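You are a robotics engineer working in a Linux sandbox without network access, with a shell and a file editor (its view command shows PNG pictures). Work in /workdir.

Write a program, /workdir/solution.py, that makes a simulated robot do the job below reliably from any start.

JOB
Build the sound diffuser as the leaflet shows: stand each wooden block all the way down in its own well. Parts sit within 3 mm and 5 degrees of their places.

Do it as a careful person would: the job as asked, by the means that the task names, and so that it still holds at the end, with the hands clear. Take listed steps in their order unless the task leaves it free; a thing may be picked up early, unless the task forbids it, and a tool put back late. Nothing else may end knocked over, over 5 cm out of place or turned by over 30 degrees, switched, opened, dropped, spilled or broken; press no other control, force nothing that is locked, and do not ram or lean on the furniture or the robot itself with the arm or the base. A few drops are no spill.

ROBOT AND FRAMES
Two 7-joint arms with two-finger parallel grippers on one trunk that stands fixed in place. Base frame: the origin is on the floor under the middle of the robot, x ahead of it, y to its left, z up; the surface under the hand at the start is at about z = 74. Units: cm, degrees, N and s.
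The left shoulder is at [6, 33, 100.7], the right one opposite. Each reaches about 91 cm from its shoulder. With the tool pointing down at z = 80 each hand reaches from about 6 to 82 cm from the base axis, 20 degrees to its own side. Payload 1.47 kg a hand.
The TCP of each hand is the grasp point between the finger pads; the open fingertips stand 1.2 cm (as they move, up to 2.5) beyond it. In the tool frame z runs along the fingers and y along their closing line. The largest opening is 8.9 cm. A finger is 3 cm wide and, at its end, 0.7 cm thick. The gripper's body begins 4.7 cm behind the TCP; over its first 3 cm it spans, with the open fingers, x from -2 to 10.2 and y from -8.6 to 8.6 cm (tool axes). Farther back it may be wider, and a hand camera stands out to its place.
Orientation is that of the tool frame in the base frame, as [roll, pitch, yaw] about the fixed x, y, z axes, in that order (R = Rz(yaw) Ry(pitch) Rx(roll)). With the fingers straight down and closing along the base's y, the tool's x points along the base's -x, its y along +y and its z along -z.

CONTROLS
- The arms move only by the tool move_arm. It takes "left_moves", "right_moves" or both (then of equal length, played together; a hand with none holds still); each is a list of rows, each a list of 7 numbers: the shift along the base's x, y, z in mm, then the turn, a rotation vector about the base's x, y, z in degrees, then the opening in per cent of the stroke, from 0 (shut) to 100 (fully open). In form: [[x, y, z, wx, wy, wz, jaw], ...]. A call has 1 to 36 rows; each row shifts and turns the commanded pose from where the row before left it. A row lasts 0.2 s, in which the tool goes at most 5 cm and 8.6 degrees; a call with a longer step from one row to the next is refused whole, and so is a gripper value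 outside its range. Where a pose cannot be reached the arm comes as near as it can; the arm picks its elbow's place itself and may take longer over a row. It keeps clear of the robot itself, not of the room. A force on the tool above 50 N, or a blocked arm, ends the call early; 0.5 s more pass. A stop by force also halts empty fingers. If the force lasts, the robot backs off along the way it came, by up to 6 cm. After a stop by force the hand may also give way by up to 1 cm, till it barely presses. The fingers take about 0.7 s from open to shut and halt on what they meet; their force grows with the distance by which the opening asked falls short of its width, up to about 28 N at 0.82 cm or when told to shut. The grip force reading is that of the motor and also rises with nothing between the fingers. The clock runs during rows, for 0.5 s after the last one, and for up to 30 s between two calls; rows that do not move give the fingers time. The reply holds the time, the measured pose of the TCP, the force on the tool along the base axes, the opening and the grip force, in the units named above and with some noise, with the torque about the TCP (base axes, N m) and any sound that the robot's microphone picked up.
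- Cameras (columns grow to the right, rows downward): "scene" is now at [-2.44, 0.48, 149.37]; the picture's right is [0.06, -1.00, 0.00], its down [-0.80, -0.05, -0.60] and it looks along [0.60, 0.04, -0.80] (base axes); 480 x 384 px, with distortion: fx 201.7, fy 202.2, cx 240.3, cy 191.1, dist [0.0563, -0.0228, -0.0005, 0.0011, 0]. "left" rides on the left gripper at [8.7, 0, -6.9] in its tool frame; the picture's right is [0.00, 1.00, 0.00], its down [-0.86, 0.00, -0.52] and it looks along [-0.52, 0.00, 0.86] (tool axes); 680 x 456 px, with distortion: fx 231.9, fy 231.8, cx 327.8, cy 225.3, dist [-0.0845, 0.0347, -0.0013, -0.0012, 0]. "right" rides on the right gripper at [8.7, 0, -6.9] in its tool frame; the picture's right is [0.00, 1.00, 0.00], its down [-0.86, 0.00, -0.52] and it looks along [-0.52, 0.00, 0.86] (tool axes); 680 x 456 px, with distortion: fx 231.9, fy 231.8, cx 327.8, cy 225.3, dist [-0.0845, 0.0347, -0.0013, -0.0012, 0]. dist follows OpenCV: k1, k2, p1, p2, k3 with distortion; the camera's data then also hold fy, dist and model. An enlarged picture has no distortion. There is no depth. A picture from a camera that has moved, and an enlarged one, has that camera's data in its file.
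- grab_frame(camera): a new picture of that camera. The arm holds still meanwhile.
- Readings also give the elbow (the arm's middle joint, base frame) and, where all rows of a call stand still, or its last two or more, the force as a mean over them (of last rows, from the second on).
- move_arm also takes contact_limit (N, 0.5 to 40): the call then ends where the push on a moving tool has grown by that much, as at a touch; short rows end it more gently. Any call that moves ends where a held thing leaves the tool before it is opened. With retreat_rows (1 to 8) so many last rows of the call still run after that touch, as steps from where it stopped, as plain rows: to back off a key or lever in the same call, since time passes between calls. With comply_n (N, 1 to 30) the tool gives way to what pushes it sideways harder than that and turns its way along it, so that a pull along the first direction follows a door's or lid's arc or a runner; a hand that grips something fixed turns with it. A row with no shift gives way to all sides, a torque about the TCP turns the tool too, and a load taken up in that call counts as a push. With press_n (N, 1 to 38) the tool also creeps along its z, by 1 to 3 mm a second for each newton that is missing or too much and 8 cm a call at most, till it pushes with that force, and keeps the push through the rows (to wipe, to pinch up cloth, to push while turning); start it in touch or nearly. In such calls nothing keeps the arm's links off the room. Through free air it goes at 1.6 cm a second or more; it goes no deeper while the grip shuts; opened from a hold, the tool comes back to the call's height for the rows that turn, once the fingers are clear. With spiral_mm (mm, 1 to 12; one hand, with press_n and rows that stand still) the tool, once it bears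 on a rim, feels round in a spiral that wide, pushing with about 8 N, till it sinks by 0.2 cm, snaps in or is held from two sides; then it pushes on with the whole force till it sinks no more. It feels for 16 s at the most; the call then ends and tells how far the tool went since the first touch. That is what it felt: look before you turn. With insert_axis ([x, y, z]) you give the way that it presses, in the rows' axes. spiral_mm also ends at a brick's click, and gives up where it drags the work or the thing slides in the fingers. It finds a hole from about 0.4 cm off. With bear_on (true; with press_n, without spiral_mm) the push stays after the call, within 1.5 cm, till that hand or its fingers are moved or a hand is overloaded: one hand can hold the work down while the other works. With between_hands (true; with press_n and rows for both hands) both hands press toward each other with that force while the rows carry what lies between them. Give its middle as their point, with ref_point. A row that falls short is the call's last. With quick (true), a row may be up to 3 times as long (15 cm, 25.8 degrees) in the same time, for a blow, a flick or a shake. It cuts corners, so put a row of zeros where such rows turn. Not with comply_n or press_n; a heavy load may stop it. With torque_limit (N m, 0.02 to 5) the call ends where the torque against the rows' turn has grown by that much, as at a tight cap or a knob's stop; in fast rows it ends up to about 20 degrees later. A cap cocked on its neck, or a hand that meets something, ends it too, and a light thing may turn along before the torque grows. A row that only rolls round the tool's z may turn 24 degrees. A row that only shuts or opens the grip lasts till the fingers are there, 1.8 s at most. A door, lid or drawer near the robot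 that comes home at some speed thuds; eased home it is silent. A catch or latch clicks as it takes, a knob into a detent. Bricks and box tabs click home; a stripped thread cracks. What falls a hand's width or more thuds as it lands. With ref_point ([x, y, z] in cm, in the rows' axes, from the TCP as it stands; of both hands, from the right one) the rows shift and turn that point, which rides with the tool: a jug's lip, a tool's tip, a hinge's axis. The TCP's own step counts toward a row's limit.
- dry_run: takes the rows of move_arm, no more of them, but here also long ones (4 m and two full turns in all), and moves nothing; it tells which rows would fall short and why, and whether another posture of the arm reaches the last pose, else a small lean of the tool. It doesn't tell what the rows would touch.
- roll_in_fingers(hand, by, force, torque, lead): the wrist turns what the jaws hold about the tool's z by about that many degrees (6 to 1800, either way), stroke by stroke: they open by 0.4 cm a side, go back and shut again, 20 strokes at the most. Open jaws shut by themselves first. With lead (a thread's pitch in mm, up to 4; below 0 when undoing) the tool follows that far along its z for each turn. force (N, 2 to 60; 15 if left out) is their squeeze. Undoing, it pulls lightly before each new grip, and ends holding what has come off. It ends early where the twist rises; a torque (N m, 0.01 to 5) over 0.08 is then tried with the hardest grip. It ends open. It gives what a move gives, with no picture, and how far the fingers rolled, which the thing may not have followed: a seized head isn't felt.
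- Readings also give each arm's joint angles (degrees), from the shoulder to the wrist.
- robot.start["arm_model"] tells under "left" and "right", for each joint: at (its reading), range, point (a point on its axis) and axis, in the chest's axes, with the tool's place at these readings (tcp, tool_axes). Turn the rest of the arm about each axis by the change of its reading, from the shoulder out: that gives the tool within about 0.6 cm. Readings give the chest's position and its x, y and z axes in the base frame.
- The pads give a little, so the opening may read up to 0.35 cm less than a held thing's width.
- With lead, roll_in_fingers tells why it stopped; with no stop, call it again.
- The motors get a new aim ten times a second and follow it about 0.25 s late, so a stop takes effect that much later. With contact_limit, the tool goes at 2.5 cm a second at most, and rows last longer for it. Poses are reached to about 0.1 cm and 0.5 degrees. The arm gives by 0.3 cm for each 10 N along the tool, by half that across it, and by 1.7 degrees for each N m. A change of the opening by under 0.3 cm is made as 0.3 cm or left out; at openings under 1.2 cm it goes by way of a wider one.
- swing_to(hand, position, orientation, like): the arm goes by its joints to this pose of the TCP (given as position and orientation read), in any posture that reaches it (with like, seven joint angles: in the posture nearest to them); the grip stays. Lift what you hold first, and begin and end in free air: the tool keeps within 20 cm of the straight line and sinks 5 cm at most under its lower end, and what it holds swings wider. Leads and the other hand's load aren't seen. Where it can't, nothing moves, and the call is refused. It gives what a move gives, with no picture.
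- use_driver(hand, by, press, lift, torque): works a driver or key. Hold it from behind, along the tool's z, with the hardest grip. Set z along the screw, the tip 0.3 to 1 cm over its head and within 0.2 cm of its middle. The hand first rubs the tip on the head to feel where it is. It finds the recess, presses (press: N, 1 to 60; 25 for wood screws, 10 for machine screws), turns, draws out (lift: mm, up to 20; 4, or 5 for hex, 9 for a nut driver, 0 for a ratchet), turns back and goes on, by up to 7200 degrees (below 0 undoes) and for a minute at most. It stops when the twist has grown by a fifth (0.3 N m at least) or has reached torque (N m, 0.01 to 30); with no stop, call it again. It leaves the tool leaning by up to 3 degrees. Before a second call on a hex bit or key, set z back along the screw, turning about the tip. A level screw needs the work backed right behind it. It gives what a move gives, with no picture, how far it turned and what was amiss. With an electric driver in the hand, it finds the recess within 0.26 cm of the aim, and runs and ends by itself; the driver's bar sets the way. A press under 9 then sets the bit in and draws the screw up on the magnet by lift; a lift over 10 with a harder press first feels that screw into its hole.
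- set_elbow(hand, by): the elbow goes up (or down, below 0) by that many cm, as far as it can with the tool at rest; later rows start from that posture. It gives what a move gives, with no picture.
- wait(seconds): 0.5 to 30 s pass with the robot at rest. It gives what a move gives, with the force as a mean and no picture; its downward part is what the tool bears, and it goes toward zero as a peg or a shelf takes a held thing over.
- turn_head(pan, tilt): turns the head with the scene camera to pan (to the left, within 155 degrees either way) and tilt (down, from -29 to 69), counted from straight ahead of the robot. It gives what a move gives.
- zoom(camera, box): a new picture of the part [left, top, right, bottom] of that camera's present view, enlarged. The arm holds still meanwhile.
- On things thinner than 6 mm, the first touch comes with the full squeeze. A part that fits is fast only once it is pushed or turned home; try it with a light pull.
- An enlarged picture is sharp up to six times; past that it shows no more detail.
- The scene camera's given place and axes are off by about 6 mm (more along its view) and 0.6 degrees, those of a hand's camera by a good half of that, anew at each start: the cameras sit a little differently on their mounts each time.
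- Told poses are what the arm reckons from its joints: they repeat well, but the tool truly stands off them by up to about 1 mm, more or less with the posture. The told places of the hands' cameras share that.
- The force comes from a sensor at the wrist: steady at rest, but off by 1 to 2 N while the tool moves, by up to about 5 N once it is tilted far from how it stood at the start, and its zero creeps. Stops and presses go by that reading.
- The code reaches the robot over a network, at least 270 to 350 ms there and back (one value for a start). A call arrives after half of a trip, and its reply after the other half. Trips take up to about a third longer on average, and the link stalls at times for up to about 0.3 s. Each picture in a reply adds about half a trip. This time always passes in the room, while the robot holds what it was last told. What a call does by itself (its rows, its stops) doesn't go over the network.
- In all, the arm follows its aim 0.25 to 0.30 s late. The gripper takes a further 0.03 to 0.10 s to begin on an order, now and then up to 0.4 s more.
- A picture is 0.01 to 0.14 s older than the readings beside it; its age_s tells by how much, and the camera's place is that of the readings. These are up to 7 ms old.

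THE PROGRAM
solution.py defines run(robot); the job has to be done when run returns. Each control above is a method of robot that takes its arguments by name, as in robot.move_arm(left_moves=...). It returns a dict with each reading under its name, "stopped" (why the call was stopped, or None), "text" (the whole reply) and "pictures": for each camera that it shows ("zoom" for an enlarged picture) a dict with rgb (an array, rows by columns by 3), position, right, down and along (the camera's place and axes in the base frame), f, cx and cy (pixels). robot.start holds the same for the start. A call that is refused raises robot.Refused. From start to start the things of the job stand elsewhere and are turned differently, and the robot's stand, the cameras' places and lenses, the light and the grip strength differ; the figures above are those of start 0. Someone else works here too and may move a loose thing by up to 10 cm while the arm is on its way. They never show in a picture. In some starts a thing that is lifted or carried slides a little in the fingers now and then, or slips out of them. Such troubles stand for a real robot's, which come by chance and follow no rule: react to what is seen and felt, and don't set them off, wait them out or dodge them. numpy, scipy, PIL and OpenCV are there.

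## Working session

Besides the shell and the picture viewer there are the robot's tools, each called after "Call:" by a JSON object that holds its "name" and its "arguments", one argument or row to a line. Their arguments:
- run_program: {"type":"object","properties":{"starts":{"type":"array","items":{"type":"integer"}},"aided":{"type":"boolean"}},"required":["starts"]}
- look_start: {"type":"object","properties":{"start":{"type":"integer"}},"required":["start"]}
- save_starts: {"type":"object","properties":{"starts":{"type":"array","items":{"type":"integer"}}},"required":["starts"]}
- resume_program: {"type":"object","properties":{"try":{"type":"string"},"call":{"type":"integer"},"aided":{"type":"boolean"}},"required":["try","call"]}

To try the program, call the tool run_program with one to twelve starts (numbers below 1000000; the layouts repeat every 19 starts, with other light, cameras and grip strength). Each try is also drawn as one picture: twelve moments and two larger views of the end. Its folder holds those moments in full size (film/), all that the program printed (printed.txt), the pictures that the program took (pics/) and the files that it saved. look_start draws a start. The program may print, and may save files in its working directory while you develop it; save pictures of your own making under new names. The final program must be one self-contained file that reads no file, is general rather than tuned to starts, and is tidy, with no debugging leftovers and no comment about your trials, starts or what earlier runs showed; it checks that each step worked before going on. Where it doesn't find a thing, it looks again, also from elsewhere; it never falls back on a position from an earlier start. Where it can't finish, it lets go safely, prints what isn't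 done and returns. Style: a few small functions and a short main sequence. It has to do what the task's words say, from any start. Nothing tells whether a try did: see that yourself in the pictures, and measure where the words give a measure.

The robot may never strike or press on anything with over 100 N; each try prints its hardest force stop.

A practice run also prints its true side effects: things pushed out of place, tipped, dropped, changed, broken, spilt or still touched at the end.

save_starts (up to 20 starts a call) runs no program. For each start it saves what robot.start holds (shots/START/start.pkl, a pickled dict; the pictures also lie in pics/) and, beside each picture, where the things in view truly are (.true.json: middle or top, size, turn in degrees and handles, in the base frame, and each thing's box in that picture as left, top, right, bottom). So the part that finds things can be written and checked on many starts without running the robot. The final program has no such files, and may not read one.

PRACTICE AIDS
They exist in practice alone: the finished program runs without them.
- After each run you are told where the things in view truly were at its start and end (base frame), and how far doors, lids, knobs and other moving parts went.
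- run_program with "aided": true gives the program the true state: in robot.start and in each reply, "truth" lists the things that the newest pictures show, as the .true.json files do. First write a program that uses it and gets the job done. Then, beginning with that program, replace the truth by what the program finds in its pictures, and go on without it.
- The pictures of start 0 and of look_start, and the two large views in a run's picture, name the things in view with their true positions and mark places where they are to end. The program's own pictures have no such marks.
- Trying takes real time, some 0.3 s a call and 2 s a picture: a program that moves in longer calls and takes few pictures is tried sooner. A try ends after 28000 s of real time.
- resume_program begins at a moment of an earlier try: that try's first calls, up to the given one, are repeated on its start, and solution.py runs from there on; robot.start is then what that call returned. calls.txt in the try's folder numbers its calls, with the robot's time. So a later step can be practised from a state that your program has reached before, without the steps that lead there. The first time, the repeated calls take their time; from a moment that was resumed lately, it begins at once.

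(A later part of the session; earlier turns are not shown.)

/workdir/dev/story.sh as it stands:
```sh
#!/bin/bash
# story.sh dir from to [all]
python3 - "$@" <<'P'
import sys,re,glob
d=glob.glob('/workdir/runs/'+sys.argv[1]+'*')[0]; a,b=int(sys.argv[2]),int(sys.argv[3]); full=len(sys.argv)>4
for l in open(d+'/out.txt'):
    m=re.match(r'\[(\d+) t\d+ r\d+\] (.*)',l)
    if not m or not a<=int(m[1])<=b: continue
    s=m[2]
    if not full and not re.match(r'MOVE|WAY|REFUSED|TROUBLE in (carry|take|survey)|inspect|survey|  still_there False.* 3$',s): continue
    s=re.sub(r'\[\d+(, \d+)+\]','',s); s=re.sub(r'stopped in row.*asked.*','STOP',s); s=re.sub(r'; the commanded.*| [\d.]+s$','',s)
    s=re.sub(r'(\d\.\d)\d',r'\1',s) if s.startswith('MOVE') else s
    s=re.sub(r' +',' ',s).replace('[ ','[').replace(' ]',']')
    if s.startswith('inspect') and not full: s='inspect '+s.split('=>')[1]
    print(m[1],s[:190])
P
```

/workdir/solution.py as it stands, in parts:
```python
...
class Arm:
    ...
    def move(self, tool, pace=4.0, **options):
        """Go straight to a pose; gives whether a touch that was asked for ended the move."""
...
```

```bash
cd /workdir; dev/story.sh 014_start46 60 125 all | grep "search brown\|inspect\|survey" | cut -c1-140 | head -14; time dev/py dev/t_plan.py; N=8 dev/py dev/t_lying.py
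```

```text
68 search brown v 19 0.25 brown [67.05 27.52 78.78] slant 114 yaw 88 err [1.25 3.12 -0.42]
76 inspect brown [67.05 27.52 78.78] slant 114 yaw 88 => 0.2 brown [67.2 27.33 78.5] slant 118 yaw 97 err [1.4 2.93 -0.7] [0.2] 
76 search brown v 19 0.53 brown [61.4 -3.33 79.25] slant 0 yaw -120 err [-0.1 0.17 0.05]
76 search brown v 19 0.26 brown [67.05 27.54 78.78] slant 114 yaw -18 err [1.25 3.14 -0.42]
82 inspect brown [67.05 27.54 78.78] slant 114 yaw -18 => 0.17 brown [67.12 27.51 78.21] slant 114 yaw -18 err [1.32 3.11 -0.99] [0.17] 
82 search brown v 19 0.25 brown [66.97 27.79 78.98] slant 85 yaw -86 err [1.17 3.39 -0.22]
88 inspect brown [66.97 27.79 78.98] slant 85 yaw -86 => 0.17 brown [66.93 27.85 78.63] slant 85 yaw -61 err [1.13 3.45 -0.57] [0.17] 
88 search brown v 19 0.52 brown [68.14 31.38 79.25] slant 0 yaw -163 err [2.34 6.98 0.05]
88 search brown v 19 0.65 brown [53.37 50.8 79.25] slant 0 yaw -131 err [-12.43 26.4 0.05]
88 search brown v 19 0.53 brown [65.81 24.51 79.25] slant 0 yaw -5 err [0.01 0.11 0.05]
88 survey done 0.48 18 seated 0
14 states
012_start31 351 ok 2 4 t*s bs 
012_start31 599 ok 4 10 t*s bs ts os 
014_start51 394 ok 3 33 o~l b*s tl 
Counter({'direct': 438, 'blocked': 8, 'none': 1}) tmax 26.7
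brown 83.0 42.0 96 5.2 15.4 0.4 | 
real	0m52.919s
user	1m9.143s
sys	0m1.686s
```

```bash
cd /workdir
grep -n "^CFG" solution.py
```

```text
1124:CFG = dict(drop=0.4,drops=3,tray=9)
```

Call:
{"name": "run_program", "arguments": {
  "starts": [56,60,61,62,66,67,68,69,70,71],
  "aided": true
}}

```text
start 56: the program ran to its end; ended at 1613 s after 723 calls; force stops 0; side effects: none; picture: runs/018_start56/film.png
truly, at the start (base frame, cm): white diffuser block middle [73.3, -23.8, 75.5], turned -177.0 degrees; white diffuser block middle [40.7, -4.5, 75.5], turned 141.0 degrees; white diffuser block middle [42.5, -16.0, 75.5], turned -158.0 degrees; white diffuser block middle [71.7, 13.3, 75.5], turned 97.0 degrees; white diffuser block middle [40.0, -34.9, 75.5], turned 179.0 degrees; orange diffuser block middle [54.5, -27.1, 76.7], turned -79.0 degrees; orange diffuser block middle [71.0, -9.5, 76.7], turned -2.0 degrees; orange diffuser block middle [62.1, -24.6, 76.7], turned -144.0 degrees; orange diffuser block middle [69.5, -16.4, 76.7], turned -147.0 degrees; orange diffuser block middle [70.4, 2.3, 76.7], turned -94.0 degrees; teal diffuser block middle [45.1, 25.2, 78.0], turned -170.0 degrees; teal diffuser block middle [47.1, -25.4, 78.0], turned 65.0 degrees; teal diffuser block middle [60.3, -41.4, 78.0], turned 81.0 degrees; teal diffuser block middle [71.3, 24.2, 78.0], turned 1.0 degrees; brown diffuser block middle [75.8, -33.6, 79.2], turned -2.0 degrees; brown diffuser block middle [59.9, 15.0, 79.2], turned -71.0 degrees
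truly, at the end (base frame, cm): white diffuser block middle [60.0, -8.0, 76.7], turned 90.0 degrees; white diffuser block middle [52.0, 4.0, 76.7], turned -179.0 degrees; white diffuser block middle [56.0, -4.1, 76.7], turned -90.0 degrees; white diffuser block middle [64.0, -0.1, 76.7], turned 90.0 degrees; white diffuser block middle [56.0, -12.0, 76.7], turned 180.0 degrees; orange diffuser block middle [56.0, -0.1, 77.9], turned 90.0 degrees; orange diffuser block middle [64.0, -4.0, 77.9], turned 0.0 degrees; orange diffuser block middle [64.0, -12.0, 77.9], turned 180.0 degrees; orange diffuser block middle [52.0, -8.0, 77.9], turned -90.0 degrees; orange diffuser block middle [60.0, 4.0, 77.9], turned -90.0 degrees; teal diffuser block middle [56.0, -8.0, 79.2], turned 180.0 degrees; teal diffuser block middle [60.0, -12.0, 79.2], turned 0.0 degrees; teal diffuser block middle [52.0, 0.0, 79.2], turned -90.0 degrees; teal diffuser block middle [64.0, 4.0, 79.2], turned 0.0 degrees; brown diffuser block middle [64.0, -8.0, 80.4], turned 0.0 degrees; brown diffuser block middle [52.0, -12.1, 80.4], turned 0.0 degrees
stopped in row 6 (right hand): the held thing left the tool; the commanded pose is now the measured one
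FORCED drop in row 5 of 7
FORCED drop in row 7 of 10
FORCED drop in row 7 of 9
All blocks are seated.

start 60: the program ran to its end; ended at 1970 s after 890 calls; force stops 0; side effects: none; picture: runs/018_start60/film.png
truly, at the start (base frame, cm): white diffuser block middle [45.2, -20.6, 75.5], turned 105.0 degrees; white diffuser block middle [44.5, 16.1, 75.5], turned 134.0 degrees; white diffuser block middle [35.1, 18.9, 75.5], turned 4.0 degrees; white diffuser block middle [33.6, 31.8, 75.5], turned 104.0 degrees; white diffuser block middle [44.1, -11.8, 75.5], turned 8.0 degrees; orange diffuser block middle [64.3, -33.8, 76.7], turned 131.0 degrees; orange diffuser block middle [62.6, -43.0, 76.7], turned 39.0 degrees; orange diffuser block middle [37.7, -22.1, 76.7], turned -33.0 degrees; orange diffuser block middle [53.7, 29.7, 76.7], turned -60.0 degrees; orange diffuser block middle [56.1, 38.4, 76.7], turned -9.0 degrees; teal diffuser block middle [64.5, 23.5, 78.0], turned 51.0 degrees; teal diffuser block middle [76.7, -27.3, 78.0], turned 94.0 degrees; teal diffuser block middle [52.4, -16.2, 78.0], turned -30.0 degrees; teal diffuser block middle [38.7, -3.0, 78.0], turned 13.0 degrees; brown diffuser block middle [45.4, -36.0, 79.2], turned -178.0 degrees; brown diffuser block middle [74.3, 13.7, 79.2], turned -43.0 degrees
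truly, at the end (base frame, cm): 
the fingers missed the white block
stopped in row 5 (left hand): the held thing left the tool; the commanded pose is now the measured one
FORCED drop in row 8 of 10
FORCED drop in row 5 of 9
FORCED drop in row 5 of 8
stopped in row 5 (right hand): the held thing left the tool; the commanded pose is now the measured one
stopped in row 9 (right hand): the held thing left the tool; the commanded pose is now the measured one
the brown block is not seen where it was put
All blocks are seated.

start 61: the program ran to its end; ended at 6373 s after 9558 calls; force stops 0; side effects: none; picture: runs/018_start61/film.png
truly, at the start (base frame, cm): white diffuser block middle [43.5, 3.9, 75.5], turned 37.0 degrees; white diffuser block middle [47.9, 38.6, 75.5], turned 112.0 degrees; white diffuser block middle [80.3, 29.4, 75.5], turned 154.0 degrees; white diffuser block middle [37.3, 50.9, 75.5], turned 147.0 degrees; white diffuser block middle [40.6, 14.8, 75.5], turned 66.0 degrees; orange diffuser block middle [52.0, -29.8, 76.7], turned 175.0 degrees; orange diffuser block middle [46.6, -18.2, 76.7], turned -177.0 degrees; orange diffuser block middle [75.5, 8.5, 76.7], turned 173.0 degrees; orange diffuser block middle [71.8, -0.9, 76.7], turned 166.0 degrees; orange diffuser block middle [75.5, 37.0, 76.7], turned 39.0 degrees; teal diffuser block middle [31.1, 23.0, 78.0], turned -76.0 degrees; teal diffuser block middle [56.5, -12.4, 78.0], turned 46.0 degrees; teal diffuser block middle [67.0, -14.0, 78.0], turned 172.0 degrees; teal diffuser block middle [77.3, 50.5, 78.0], turned -172.0 degrees; brown diffuser block middle [69.4, -27.7, 79.2], turned 47.0 degrees; brown diffuser block middle [53.6, 29.7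, 79.2], turned 8.0 degrees
truly, at the end (base frame, cm): white diffuser block middle [56.0, 3.0, 76.7], turned 0.0 degrees; white diffuser block middle [64.0, 14.9, 76.7], turned 0.0 degrees; white diffuser block middle [60.0, 6.9, 76.7], turned 180.0 degrees; white diffuser block middle [52.0, 18.9, 76.7], turned 90.0 degrees; white diffuser block middle [56.0, 11.0, 76.7], turned 0.0 degrees; orange diffuser block middle [52.0, 7.0, 77.9], turned 180.0 degrees; orange diffuser block middle [64.0, 3.0, 77.9], turned -180.0 degrees; orange diffuser block middle [64.0, 11.0, 77.9], turned 180.0 degrees; orange diffuser block middle [56.0, 15.0, 77.9], turned -90.0 degrees; orange diffuser block middle [60.0, 18.9, 77.9], turned 0.0 degrees; teal diffuser block middle [52.0, 15.0, 79.2], turned 180.0 degrees; teal diffuser block middle [60.0, 3.0, 79.2], turned -90.0 degrees; teal diffuser block middle [56.0, 7.0, 79.2], turned 0.0 degrees; teal diffuser block middle [69.4, 22.0, 76.3], turned 180.0 degrees; brown diffuser block middle [69.4, -27.7, 79.2], turned 47.0 degrees; brown diffuser block middle [53.6, 29.7, 79.2], turned 8.0 degrees
the fingers missed the white block
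FORCED drop in row 7 of 11
FORCED drop in row 5 of 7
FORCED drop in row 7 of 9
no way was found to go on with the teal blocks
no way was found to go on with the teal blocks
no way was found to go on with the teal blocks
no way was found to go on with the teal blocks
no way was found to go on with the teal blocks
no way was found to go on with the teal blocks
no way was found to go on with the teal blocks
no way was found to go on with the teal blocks
no way was found to go on with the teal blocks
no way was found to go on with the teal blocks
no way was found to go on with the teal blocks
no way was found to go on with the teal blocks
no way was found to go on with the teal blocks
no way was found to go on with the teal blocks
no way was found to go on with the teal blocks
no way was found to go on with the teal blocks
no way was found to go on with the teal blocks
no way was found to go on with the teal blocks
no way was found to go on with the teal blocks
no way was found to go on with the teal blocks
no way was found to go on with the teal blocks
no way was found to go on with the teal blocks
no way was found to go on with the teal blocks
no way was found to go on with the teal blocks
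no way was found to go on with the teal blocks
no way was found to go on with the teal blocks
Not done: [('teal', (0, 0)), ('brown', (0, 3)), ('brown', (1, 2)), ('brown', (2, 0)), ('brown', (3, 4))]

start 62: the program ran to its end; ended at 1460 s after 649 calls; force stops 0; side effects: none; picture: runs/018_start62/film.png
truly, at the start (base frame, cm): white diffuser block middle [70.8, -18.7, 75.5], turned -164.0 degrees; white diffuser block middle [63.9, 7.4, 75.5], turned 169.0 degrees; white diffuser block middle [70.3, -12.3, 75.5], turned 44.0 degrees; white diffuser block middle [45.0, 11.6, 75.5], turned 56.0 degrees; white diffuser block middle [73.5, -31.5, 75.5], turned -177.0 degrees; orange diffuser block middle [38.8, -37.3, 76.7], turned -163.0 degrees; orange diffuser block middle [68.8, -45.2, 76.7], turned 59.0 degrees; orange diffuser block middle [55.9, -34.7, 76.7], turned 8.0 degrees; orange diffuser block middle [49.8, 23.1, 76.7], turned -137.0 degrees; orange diffuser block middle [74.4, 28.1, 76.7], turned 3.0 degrees; teal diffuser block middle [70.1, 1.3, 78.0], turned 56.0 degrees; teal diffuser block middle [42.9, -5.7, 78.0], turned -116.0 degrees; teal diffuser block middle [64.2, -31.1, 78.0], turned -25.0 degrees; teal diffuser block middle [56.4, 8.8, 78.0], turned -173.0 degrees; brown diffuser block middle [77.2, -50.0, 79.2], turned -55.0 degrees; brown diffuser block middle [61.6, 31.4, 79.2], turned 154.0 degrees
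truly, at the end (base frame, cm): white diffuser block middle [56.0, -9.1, 76.7], turned -180.0 degrees; white diffuser block middle [64.0, -5.0, 76.7], turned 0.0 degrees; white diffuser block middle [52.0, -1.1, 76.7], turned 0.0 degrees; white diffuser block middle [56.0, -17.0, 76.7], turned -180.0 degrees; orange diffuser block middle [51.9, -13.0, 77.9], turned 180.0 degrees; orange diffuser block middle [64.0, -17.0, 77.9], turned 90.0 degrees; orange diffuser block middle [64.0, -9.0, 77.9], turned 90.0 degrees; orange diffuser block middle [56.0, -5.0, 77.9], turned 180.0 degrees; orange diffuser block middle [60.0, -1.0, 77.9], turned -1.0 degrees; teal diffuser block middle [64.0, -1.0, 79.2], turned 90.0 degrees; teal diffuser block middle [56.0, -13.0, 79.2], turned -90.0 degrees; teal diffuser block middle [60.0, -17.0, 79.2], turned 0.0 degrees; teal diffuser block middle [52.0, -5.1, 79.2], turned 180.0 degrees; brown diffuser block middle [64.0, -13.0, 80.4], turned 180.0 degrees; brown diffuser block middle [56.0, -1.0, 80.4], turned 180.0 degrees; brown diffuser block middle [60.0, -9.1, 80.4], turned 90.0 degrees
FORCED drop in row 4 of 6
FORCED drop in row 3 of 7
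FORCED drop in row 4 of 6
stopped in row 8 (right hand): the held thing left the tool; the commanded pose is now the measured one
All blocks are seated.

start 66: the program ran to its end; ended at 1610 s after 698 calls; force stops 0; side effects: none; picture: runs/018_start66/film.png
truly, at the start (base frame, cm): white diffuser block middle [58.7, -26.2, 75.5], turned 98.0 degrees; white diffuser block middle [60.8, 25.9, 75.5], turned -94.0 degrees; white diffuser block middle [72.4, 11.2, 75.5], turned -40.0 degrees; white diffuser block middle [75.0, 21.6, 75.5], turned 115.0 degrees; white diffuser block middle [50.9, -18.3, 75.5], turned -164.0 degrees; orange diffuser block middle [76.0, -31.8, 76.7], turned -72.0 degrees; orange diffuser block middle [65.1, -19.7, 76.7], turned 75.0 degrees; orange diffuser block middle [70.2, -0.4, 76.7], turned 127.0 degrees; orange diffuser block middle [81.3, 23.0, 76.7], turned 67.0 degrees; orange diffuser block middle [49.8, 35.9, 76.7], turned 136.0 degrees; teal diffuser block middle [44.9, 24.8, 78.0], turned -81.0 degrees; teal diffuser block middle [39.4, -34.8, 78.0], turned 171.0 degrees; teal diffuser block middle [59.1, -40.1, 78.0], turned -82.0 degrees; teal diffuser block middle [65.0, 18.7, 78.0], turned 82.0 degrees; brown diffuser block middle [48.1, -25.7, 79.2], turned -151.0 degrees; brown diffuser block middle [54.1, 46.4, 79.2], turned 123.0 degrees
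truly, at the end (base frame, cm): 
FORCED drop in row 7 of 11
FORCED drop in row 6 of 8
FORCED drop in row 6 of 9
the teal block would not go down
All blocks are seated.

start 67: the program ran to its end; ended at 1586 s after 679 calls; force stops 0; side effects: none; picture: runs/018_start67/film.png
truly, at the start (base frame, cm): white diffuser block middle [74.8, -35.3, 75.5], turned 24.0 degrees; white diffuser block middle [72.4, 21.4, 75.5], turned 26.0 degrees; white diffuser block middle [67.7, 30.2, 75.5], turned 160.0 degrees; white diffuser block middle [57.0, 24.8, 75.5], turned 30.0 degrees; white diffuser block middle [48.2, -38.8, 75.5], turned -168.0 degrees; orange diffuser block middle [37.7, -7.3, 76.7], turned 80.0 degrees; orange diffuser block middle [67.2, -30.3, 76.7], turned -10.0 degrees; orange diffuser block middle [72.1, -7.2, 76.7], turned -21.0 degrees; orange diffuser block middle [59.0, 38.9, 76.7], turned 3.0 degrees; orange diffuser block middle [44.2, 2.8, 76.7], turned 111.0 degrees; teal diffuser block middle [62.3, 16.0, 78.0], turned -81.0 degrees; teal diffuser block middle [39.5, -20.8, 78.0], turned 167.0 degrees; teal diffuser block middle [67.2, -17.4, 78.0], turned -120.0 degrees; teal diffuser block middle [45.1, -3.6, 78.0], turned -89.0 degrees; brown diffuser block middle [60.3, -28.0, 79.2], turned 24.0 degrees; brown diffuser block middle [49.0, 44.1, 79.2], turned 150.0 degrees
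truly, at the end (base frame, cm): 
FORCED drop in row 5 of 9
FORCED drop in row 5 of 7
FORCED drop in row 22 of 26
All blocks are seated.

start 68: the program ran to its end; ended at 3155 s after 1396 calls; force stops 0; side effects: none; picture: runs/018_start68/film.png
truly, at the start (base frame, cm): white diffuser block middle [66.2, -25.0, 75.5], turned -92.0 degrees; white diffuser block middle [76.2, 8.1, 75.5], turned -11.0 degrees; white diffuser block middle [69.1, 30.3, 75.5], turned -72.0 degrees; white diffuser block middle [55.2, 32.5, 75.5], turned -9.0 degrees; white diffuser block middle [46.7, -36.6, 75.5], turned 107.0 degrees; orange diffuser block middle [62.0, -40.6, 76.7], turned -55.0 degrees; orange diffuser block middle [70.5, -6.0, 76.7], turned -101.0 degrees; orange diffuser block middle [69.5, -41.3, 76.7], turned -35.0 degrees; orange diffuser block middle [54.9, 14.3, 76.7], turned -72.0 degrees; orange diffuser block middle [81.0, 25.1, 76.7], turned 139.0 degrees; teal diffuser block middle [45.6, 15.0, 78.0], turned -8.0 degrees; teal diffuser block middle [71.7, 1.9, 78.0], turned -3.0 degrees; teal diffuser block middle [79.8, -31.5, 78.0], turned 178.0 degrees; teal diffuser block middle [45.2, -7.5, 78.0], turned 83.0 degrees; brown diffuser block middle [55.2, -21.7, 79.2], turned 26.0 degrees; brown diffuser block middle [63.1, 24.0, 79.2], turned 103.0 degrees
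truly, at the end (base frame, cm): white diffuser block middle [56.0, -4.0, 76.7], turned -90.0 degrees; white diffuser block middle [56.0, -12.0, 76.7], turned 0.0 degrees; white diffuser block middle [64.0, -0.1, 76.7], turned -90.0 degrees; white diffuser block middle [52.0, 4.0, 76.7], turned 0.0 degrees; white diffuser block middle [60.0, -8.0, 76.7], turned 90.0 degrees; orange diffuser block middle [52.0, -8.0, 77.9], turned 0.0 degrees; orange diffuser block middle [64.0, -4.1, 77.9], turned -90.0 degrees; orange diffuser block middle [64.0, -12.0, 77.9], turned 0.0 degrees; orange diffuser block middle [60.0, 3.9, 77.9], turned -90.0 degrees; orange diffuser block middle [56.0, -0.1, 77.9], turned -90.0 degrees; teal diffuser block middle [52.0, -0.1, 79.2], turned 0.0 degrees; teal diffuser block middle [64.0, 4.0, 79.2], turned 0.0 degrees; teal diffuser block middle [60.0, -12.0, 79.2], turned 180.0 degrees; teal diffuser block middle [56.0, -8.0, 79.2], turned 90.0 degrees; brown diffuser block middle [64.0, -8.0, 80.4], turned 0.0 degrees; brown diffuser block middle [52.0, -12.1, 80.4], turned -180.0 degrees
the fingers missed the white block
the fingers missed the white block
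the fingers missed the white block
the fingers missed the white block
the fingers missed the white block
the fingers missed the white block
the fingers missed the white block
the fingers missed the white block
the fingers missed the white block
the fingers missed the white block
the fingers missed the white block
the fingers missed the white block
the white block would not go down
stopped in row 9 (left hand): the held thing left the tool; the commanded pose is now the measured one
stopped in row 6 (left hand): the held thing left the tool; the commanded pose is now the measured one
FORCED drop in row 5 of 9
FORCED drop in row 2 of 6
FORCED drop in row 11 of 15
All blocks are seated.

start 69: the program ran to its end; ended at 2793 s after 1170 calls; force stops 0; side effects: none; picture: runs/018_start69/film.png
truly, at the start (base frame, cm): white diffuser block middle [39.9, -4.3, 75.5], turned 6.0 degrees; white diffuser block middle [54.8, 36.5, 75.5], turned -41.0 degrees; white diffuser block middle [50.9, -4.0, 75.5], turned -44.0 degrees; white diffuser block middle [60.9, 51.3, 75.5], turned -31.0 degrees; white diffuser block middle [71.9, 0.4, 75.5], turned 107.0 degrees; orange diffuser block middle [63.2, -23.3, 76.7], turned 21.0 degrees; orange diffuser block middle [38.9, -20.8, 76.7], turned 131.0 degrees; orange diffuser block middle [76.7, -12.6, 76.7], turned -179.0 degrees; orange diffuser block middle [70.1, 27.9, 76.7], turned -116.0 degrees; orange diffuser block middle [48.0, 27.9, 76.7], turned -97.0 degrees; teal diffuser block middle [40.8, 34.3, 78.0], turned 30.0 degrees; teal diffuser block middle [57.9, -10.3, 78.0], turned 157.0 degrees; teal diffuser block middle [38.1, -13.7, 78.0], turned 116.0 degrees; teal diffuser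 block middle [33.7, 16.7, 78.0], turned -39.0 degrees; brown diffuser block middle [49.7, -18.1, 79.2], turned -167.0 degrees; brown diffuser block middle [70.9, 20.3, 79.2], turned -128.0 degrees
truly, at the end (base frame, cm): 
FORCED drop in row 10 of 14
the left hand fell short of its aim
stopped in row 5 (left hand): the held thing left the tool; the commanded pose is now the measured one
FORCED drop in row 6 of 10
the fingers missed the orange block
stopped in row 5 (left hand): the held thing left the tool; the commanded pose is now the measured one
stopped in row 6 (right hand): the held thing left the tool; the commanded pose is now the measured one
FORCED drop in row 3 of 5
the orange block would not go down
stopped in row 5 (left hand): the held thing left the tool; the commanded pose is now the measured one
stopped in row 5 (left hand): the held thing left the tool; the commanded pose is now the measured one
All blocks are seated.

start 70: the program ran to its end; ended at 1656 s after 749 calls; force stops 0; side effects: none; picture: runs/018_start70/film.png
truly, at the start (base frame, cm): white diffuser block middle [40.1, -12.7, 75.5], turned -49.0 degrees; white diffuser block middle [69.6, 16.1, 75.5], turned -97.0 degrees; white diffuser block middle [45.4, 13.1, 75.5], turned 27.0 degrees; white diffuser block middle [52.8, 28.5, 75.5], turned 57.0 degrees; white diffuser block middle [49.6, -9.5, 75.5], turned -29.0 degrees; orange diffuser block middle [44.4, -1.5, 76.7], turned -89.0 degrees; orange diffuser block middle [68.7, -35.7, 76.7], turned -169.0 degrees; orange diffuser block middle [38.1, -0.2, 76.7], turned -58.0 degrees; orange diffuser block middle [72.8, 4.6, 76.7], turned -113.0 degrees; orange diffuser block middle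 [42.6, 42.6, 76.7], turned 121.0 degrees; teal diffuser block middle [50.7, 21.6, 78.0], turned -139.0 degrees; teal diffuser block middle [59.1, -35.4, 78.0], turned 173.0 degrees; teal diffuser block middle [57.2, -18.8, 78.0], turned 39.0 degrees; teal diffuser block middle [80.9, 34.2, 78.0], turned 173.0 degrees; brown diffuser block middle [67.3, -14.9, 79.2], turned -115.0 degrees; brown diffuser block middle [65.0, 36.9, 79.2], turned -26.0 degrees
truly, at the end (base frame, cm): white diffuser block middle [56.0, -2.0, 76.7], turned -90.0 degrees; white diffuser block middle [56.0, 6.0, 76.7], turned -90.0 degrees; white diffuser block middle [52.0, 14.0, 76.7], turned 90.0 degrees; white diffuser block middle [64.0, 9.9, 76.7], turned 0.0 degrees; white diffuser block middle [60.0, 1.9, 76.7], turned -91.0 degrees; orange diffuser block middle [52.0, 2.0, 77.9], turned -90.0 degrees; orange diffuser block middle [64.0, -2.0, 77.9], turned 180.0 degrees; orange diffuser block middle [56.0, 9.9, 77.9], turned 0.0 degrees; orange diffuser block middle [64.0, 5.9, 77.9], turned 180.0 degrees; orange diffuser block middle [60.0, 13.9, 77.9], turned 90.0 degrees; teal diffuser block middle [52.0, 10.0, 79.2], turned -90.0 degrees; teal diffuser block middle [60.0, -2.0, 79.2], turned 180.0 degrees; teal diffuser block middle [64.0, 14.0, 79.2], turned 180.0 degrees; teal diffuser block middle [56.0, 2.0, 79.2], turned 0.0 degrees; brown diffuser block middle [52.0, -2.1, 80.4], turned 180.0 degrees; brown diffuser block middle [60.0, 6.0, 80.4], turned 0.0 degrees
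FORCED drop in row 6 of 9
FORCED drop in row 5 of 8
FORCED drop in row 10 of 12
the teal block is not seen where it was put
stopped in row 4 (left hand): the held thing left the tool; the commanded pose is now the measured one
All blocks are seated.

start 71: the program ran to its end; ended at 1426 s after 632 calls; force stops 0; side effects: none; picture: runs/018_start71/film.png
truly, at the start (base frame, cm): white diffuser block middle [60.2, -31.4, 75.5], turned -69.0 degrees; white diffuser block middle [48.3, 27.1, 75.5], turned 147.0 degrees; white diffuser block middle [64.5, 57.4, 75.5], turned 56.0 degrees; white diffuser block middle [71.4, 23.6, 75.5], turned 178.0 degrees; white diffuser block middle [35.9, -14.8, 75.5], turned 117.0 degrees; orange diffuser block middle [34.7, -8.2, 76.7], turned 146.0 degrees; orange diffuser block middle [56.7, -19.1, 76.7], turned 90.0 degrees; orange diffuser block middle [74.9, -27.5, 76.7], turned -25.0 degrees; orange diffuser block middle [61.9, 38.5, 76.7], turned 96.0 degrees; orange diffuser block middle [72.0, 30.0, 76.7], turned -102.0 degrees; teal diffuser block middle [50.3, 41.1, 78.0], turned 74.0 degrees; teal diffuser block middle [53.5, -5.0, 78.0], turned 163.0 degrees; teal diffuser block middle [36.0, -25.5, 78.0], turned 178.0 degrees; teal diffuser block middle [64.6, 27.1, 78.0], turned -6.0 degrees; brown diffuser block middle [72.0, 16.5, 79.2], turned -125.0 degrees; brown diffuser block middle [36.5, 25.7, 79.2], turned -6.0 degrees
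truly, at the end (base frame, cm): white diffuser block middle [56.0, 3.0, 76.7], turned 0.0 degrees; white diffuser block middle [64.0, 14.9, 76.7], turned 180.0 degrees; white diffuser block middle [52.0, 19.0, 76.7], turned 0.0 degrees; white diffuser block middle [60.0, 6.9, 76.7], turned -90.0 degrees; white diffuser block middle [56.0, 11.0, 76.7], turned 180.0 degrees; orange diffuser block middle [56.0, 15.0, 77.9], turned 180.0 degrees; orange diffuser block middle [64.0, 3.0, 77.9], turned 90.0 degrees; orange diffuser block middle [52.0, 7.0, 77.9], turned 0.0 degrees; orange diffuser block middle [60.0, 18.9, 77.9], turned 90.0 degrees; orange diffuser block middle [64.0, 10.9, 77.9], turned 180.0 degrees; teal diffuser block middle [64.0, 18.9, 79.2], turned 90.0 degrees; teal diffuser block middle [56.0, 7.0, 79.2], turned -90.0 degrees; teal diffuser block middle [60.0, 3.0, 79.2], turned -90.0 degrees; teal diffuser block middle [52.0, 15.0, 79.2], turned 180.0 degrees; brown diffuser block middle [64.0, 7.0, 80.4], turned -90.0 degrees; brown diffuser block middle [60.0, 11.0, 80.4], turned 0.0 degrees
FORCED drop in row 5 of 7
FORCED drop in row 13 of 17
FORCED drop in row 20 of 23
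All blocks are seated.
```

```bash
cd /workdir
dev/story.sh 018_start68 0 330 all | grep "MOVE\|inspect\|pre \|search white\|survey" | cut -c1-165 | head -24; echo; dev/story.sh 018_start61 480 900 all | grep -v "  mv\|hold\|pre " | cut -c1-210 | awk '!s[substr($0,5,60)]++' | tail -14
```

```text
73 search white v 19 0.6 white [55.2 32.46 75.5] slant 0 yaw -8 err [-0. -0.04 0.]
73 search white v 19 0.57 white [66.26 -25.17 75.5] slant 0 yaw -3 err [0.06 -0.17 0.]
73 search white v 19 0.6 white [46.72 -36.78 75.5] slant 0 yaw 17 err [0.02 -0.18 0.]
73 search white v 19 0.6 white [69.11 30.3 75.5] slant 0 yaw -71 err [0.01 -0. 0.]
73 search white v 19 0.63 white [76.23 8.02 75.5] slant 0 yaw 169 err [0.03 -0.08 0.]
73 survey done 0.48 18 seated 0
77 MOVE 1 left white [55.2 32.4 75.5] slant 0 yaw -8 -> [52.0 3.8 76.7] slant 0 tilts 0 0 grip [0. 0. 2.2] 
82  pre 0.76 [-0.07 0.01 -1.15] v 29 err [0.03 0.07 0.]
93 MOVE 2 left white [69.1 30.3 75.5] slant 0 yaw -71 -> [64.0 -0.1 76.7] slant 0 tilts 0 0 grip [0. 0. 2.2] 
99  pre 0.76 [-0.03 -0.03 -0.61] v 32 err [-0.03 0.07 0.]
114 MOVE 3 right white [46.7 -36.7 75.5] slant 0 yaw 17 -> [60.0 -8.1 76.7] slant 0 tilts 0 0 grip [0. 0. 2.2] 
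119  pre 0.77 [-0.01 0.01 0.1] v 35 err [-0.09 0.03 0.]
130 MOVE 4 right white [66.2 -25.1 75.5] slant 0 yaw -3 -> [56.0 -4.1 76.7] slant 0 tilts 0 0 grip [0. 0. 2.2] 
136  pre 0.77 [-0.06 0.02 0.88] v 38 err [-0.1 0.05 0.]
151 MOVE 5 left brown [63.1 23.9 79.2] slant 0 yaw -77 -> [38.0 30. 79.2] slant 0 tilts 0 0 grip [0. 0. 5.1] 
156  pre 0.7 [-0.08 0.01 0.21] v 41 err [-0.09 0.02 -0.05]
166 MOVE 6 left white [76.2 8.0 75.5] slant 0 yaw 169 -> [33.0 -25. 75.8] slant 90 tilts 45 45 grip [-0. -1.6 1.6] 40
171  pre 0.77 [-0.1 0.13 -0.16] v 44 err [0.04 0.16 0.]
199 search white v 45 0.62 white [76.17 8.01 75.5] slant 0 yaw 170 err [0.07 0.01 0.]
208 inspect white [76.17 8.01 75.5] slant 0 yaw 170 => 0.57 white [76.12 8.01 75.5] slant 0 yaw 169 err [0.02 0.01 0.] [0.57 0.25 0.25 0.24] 
208 survey done 0.48 18 seated 4
209 MOVE 7 left white [76.1 8.0 75.5] slant 0 yaw 169 -> [33.0 -25. 75.8] slant 90 tilts 45 45 grip [-0. -1.6 1.6] 40
214  pre 0.79 [-0.07 0.07 0.21] v 58 err [0.05 0.08 0.]
242 search white v 59 0.63 white [76.08 7.96 75.5] slant 0 yaw -10 err [0.08 -0.04 0.]

508  set_down FAILED
516  still_there True teal [38.07 -30. 78.] slant 0 yaw -45 0.71 0.93 [0.02 0.01 0.15] err [-0.03 0. 0.] v 133 1
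520 MOVE 19 right teal [38.0 -30. 78.] slant 0 yaw -45 -> [60.0 3.0 79.2] slant 0 tilts 0 0 grip [0. 0. 3.8] 
535  still_there True teal [60.07 3.05 79.2] slant 0 yaw 0 well (1, 4) 0.8 0.77 [-0.07 0.01 -0.14] err [0.07 0.05 0.] v 136 1
536 MOVE 20 right teal [51.5 -11.7 75.8] slant 90 yaw 159 -> [38.0 -25. 78.] slant 0 tilts 54 36 grip [-0. -1.3 1.8] 
551  still_there True teal [38.07 -25. 78.] slant 0 yaw 90 0.87 0.94 [-0.12 -0.04 -0.58] err [0.17 0.1 0.] v 139 1
552 MOVE 21 right teal [38.0 -25. 78.] slant 0 yaw 90 -> [56.0 7.0 79.2] slant 0 tilts 0 0 grip [0. 0. 3.8] 
567  still_there True teal [56.07 7.05 79.2] slant 0 yaw 0 well (2, 3) 0.79 0.87 [-0.02 0.05 -0.27] err [0.07 0.05 0.] v 142 1
568 MOVE 22 right teal [31.2 23.0 78.] slant 0 yaw -165 -> [52.0 15.0 79.2] slant 0 tilts 0 0 grip [0. 0. 3.8] 
584  still_there True teal [52.07 15.05 79.2] slant 0 yaw 0 well (3, 1) 0.81 0.77 [-0.11 0.05 -0.16] err [0.07 0.05 0.] v 145 1
589  dry: left hand would fall short: row 5, 6, 7 (row 5: the arm is stretched; short by 4.2 cm and 6.0 degrees; another posture of the arm reaches the last pose)
596  dry: left hand would fall short: row 6, 7, 8 (row 6: the arm is stretched; short by 4.3 cm and 9.0 degrees; another posture of the arm reaches the last pose)
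628 no workable move
628 WAY teal [69.51 22.08 76.53] slant 90 yaw 180 advances 0 []
```

```bash
cd /workdir; ls; ls dev; wc -l dev/p1.py dev/p2.py
```

```text
base.py
dev
mont.py
pics
runs
shots
solution.py
start0
t1.py
t2.py
t3.py
t4.py
t5.py
t6.py
t7.py
vis.py
cal.pkl
harness.py
lv.py
mk.sh
off.py
old_collect.py
p1.py
p2.py
p2_014.py
py
sol.py
story.sh
t_hold.py
t_insp.py
t_lying.py
t_plan.py
t_search.py
t_still.py
tones.py
truemount.py
tryvar.sh
x_insert.py
x_short.py
  531 dev/p1.py
  592 dev/p2.py
 1123 total
```

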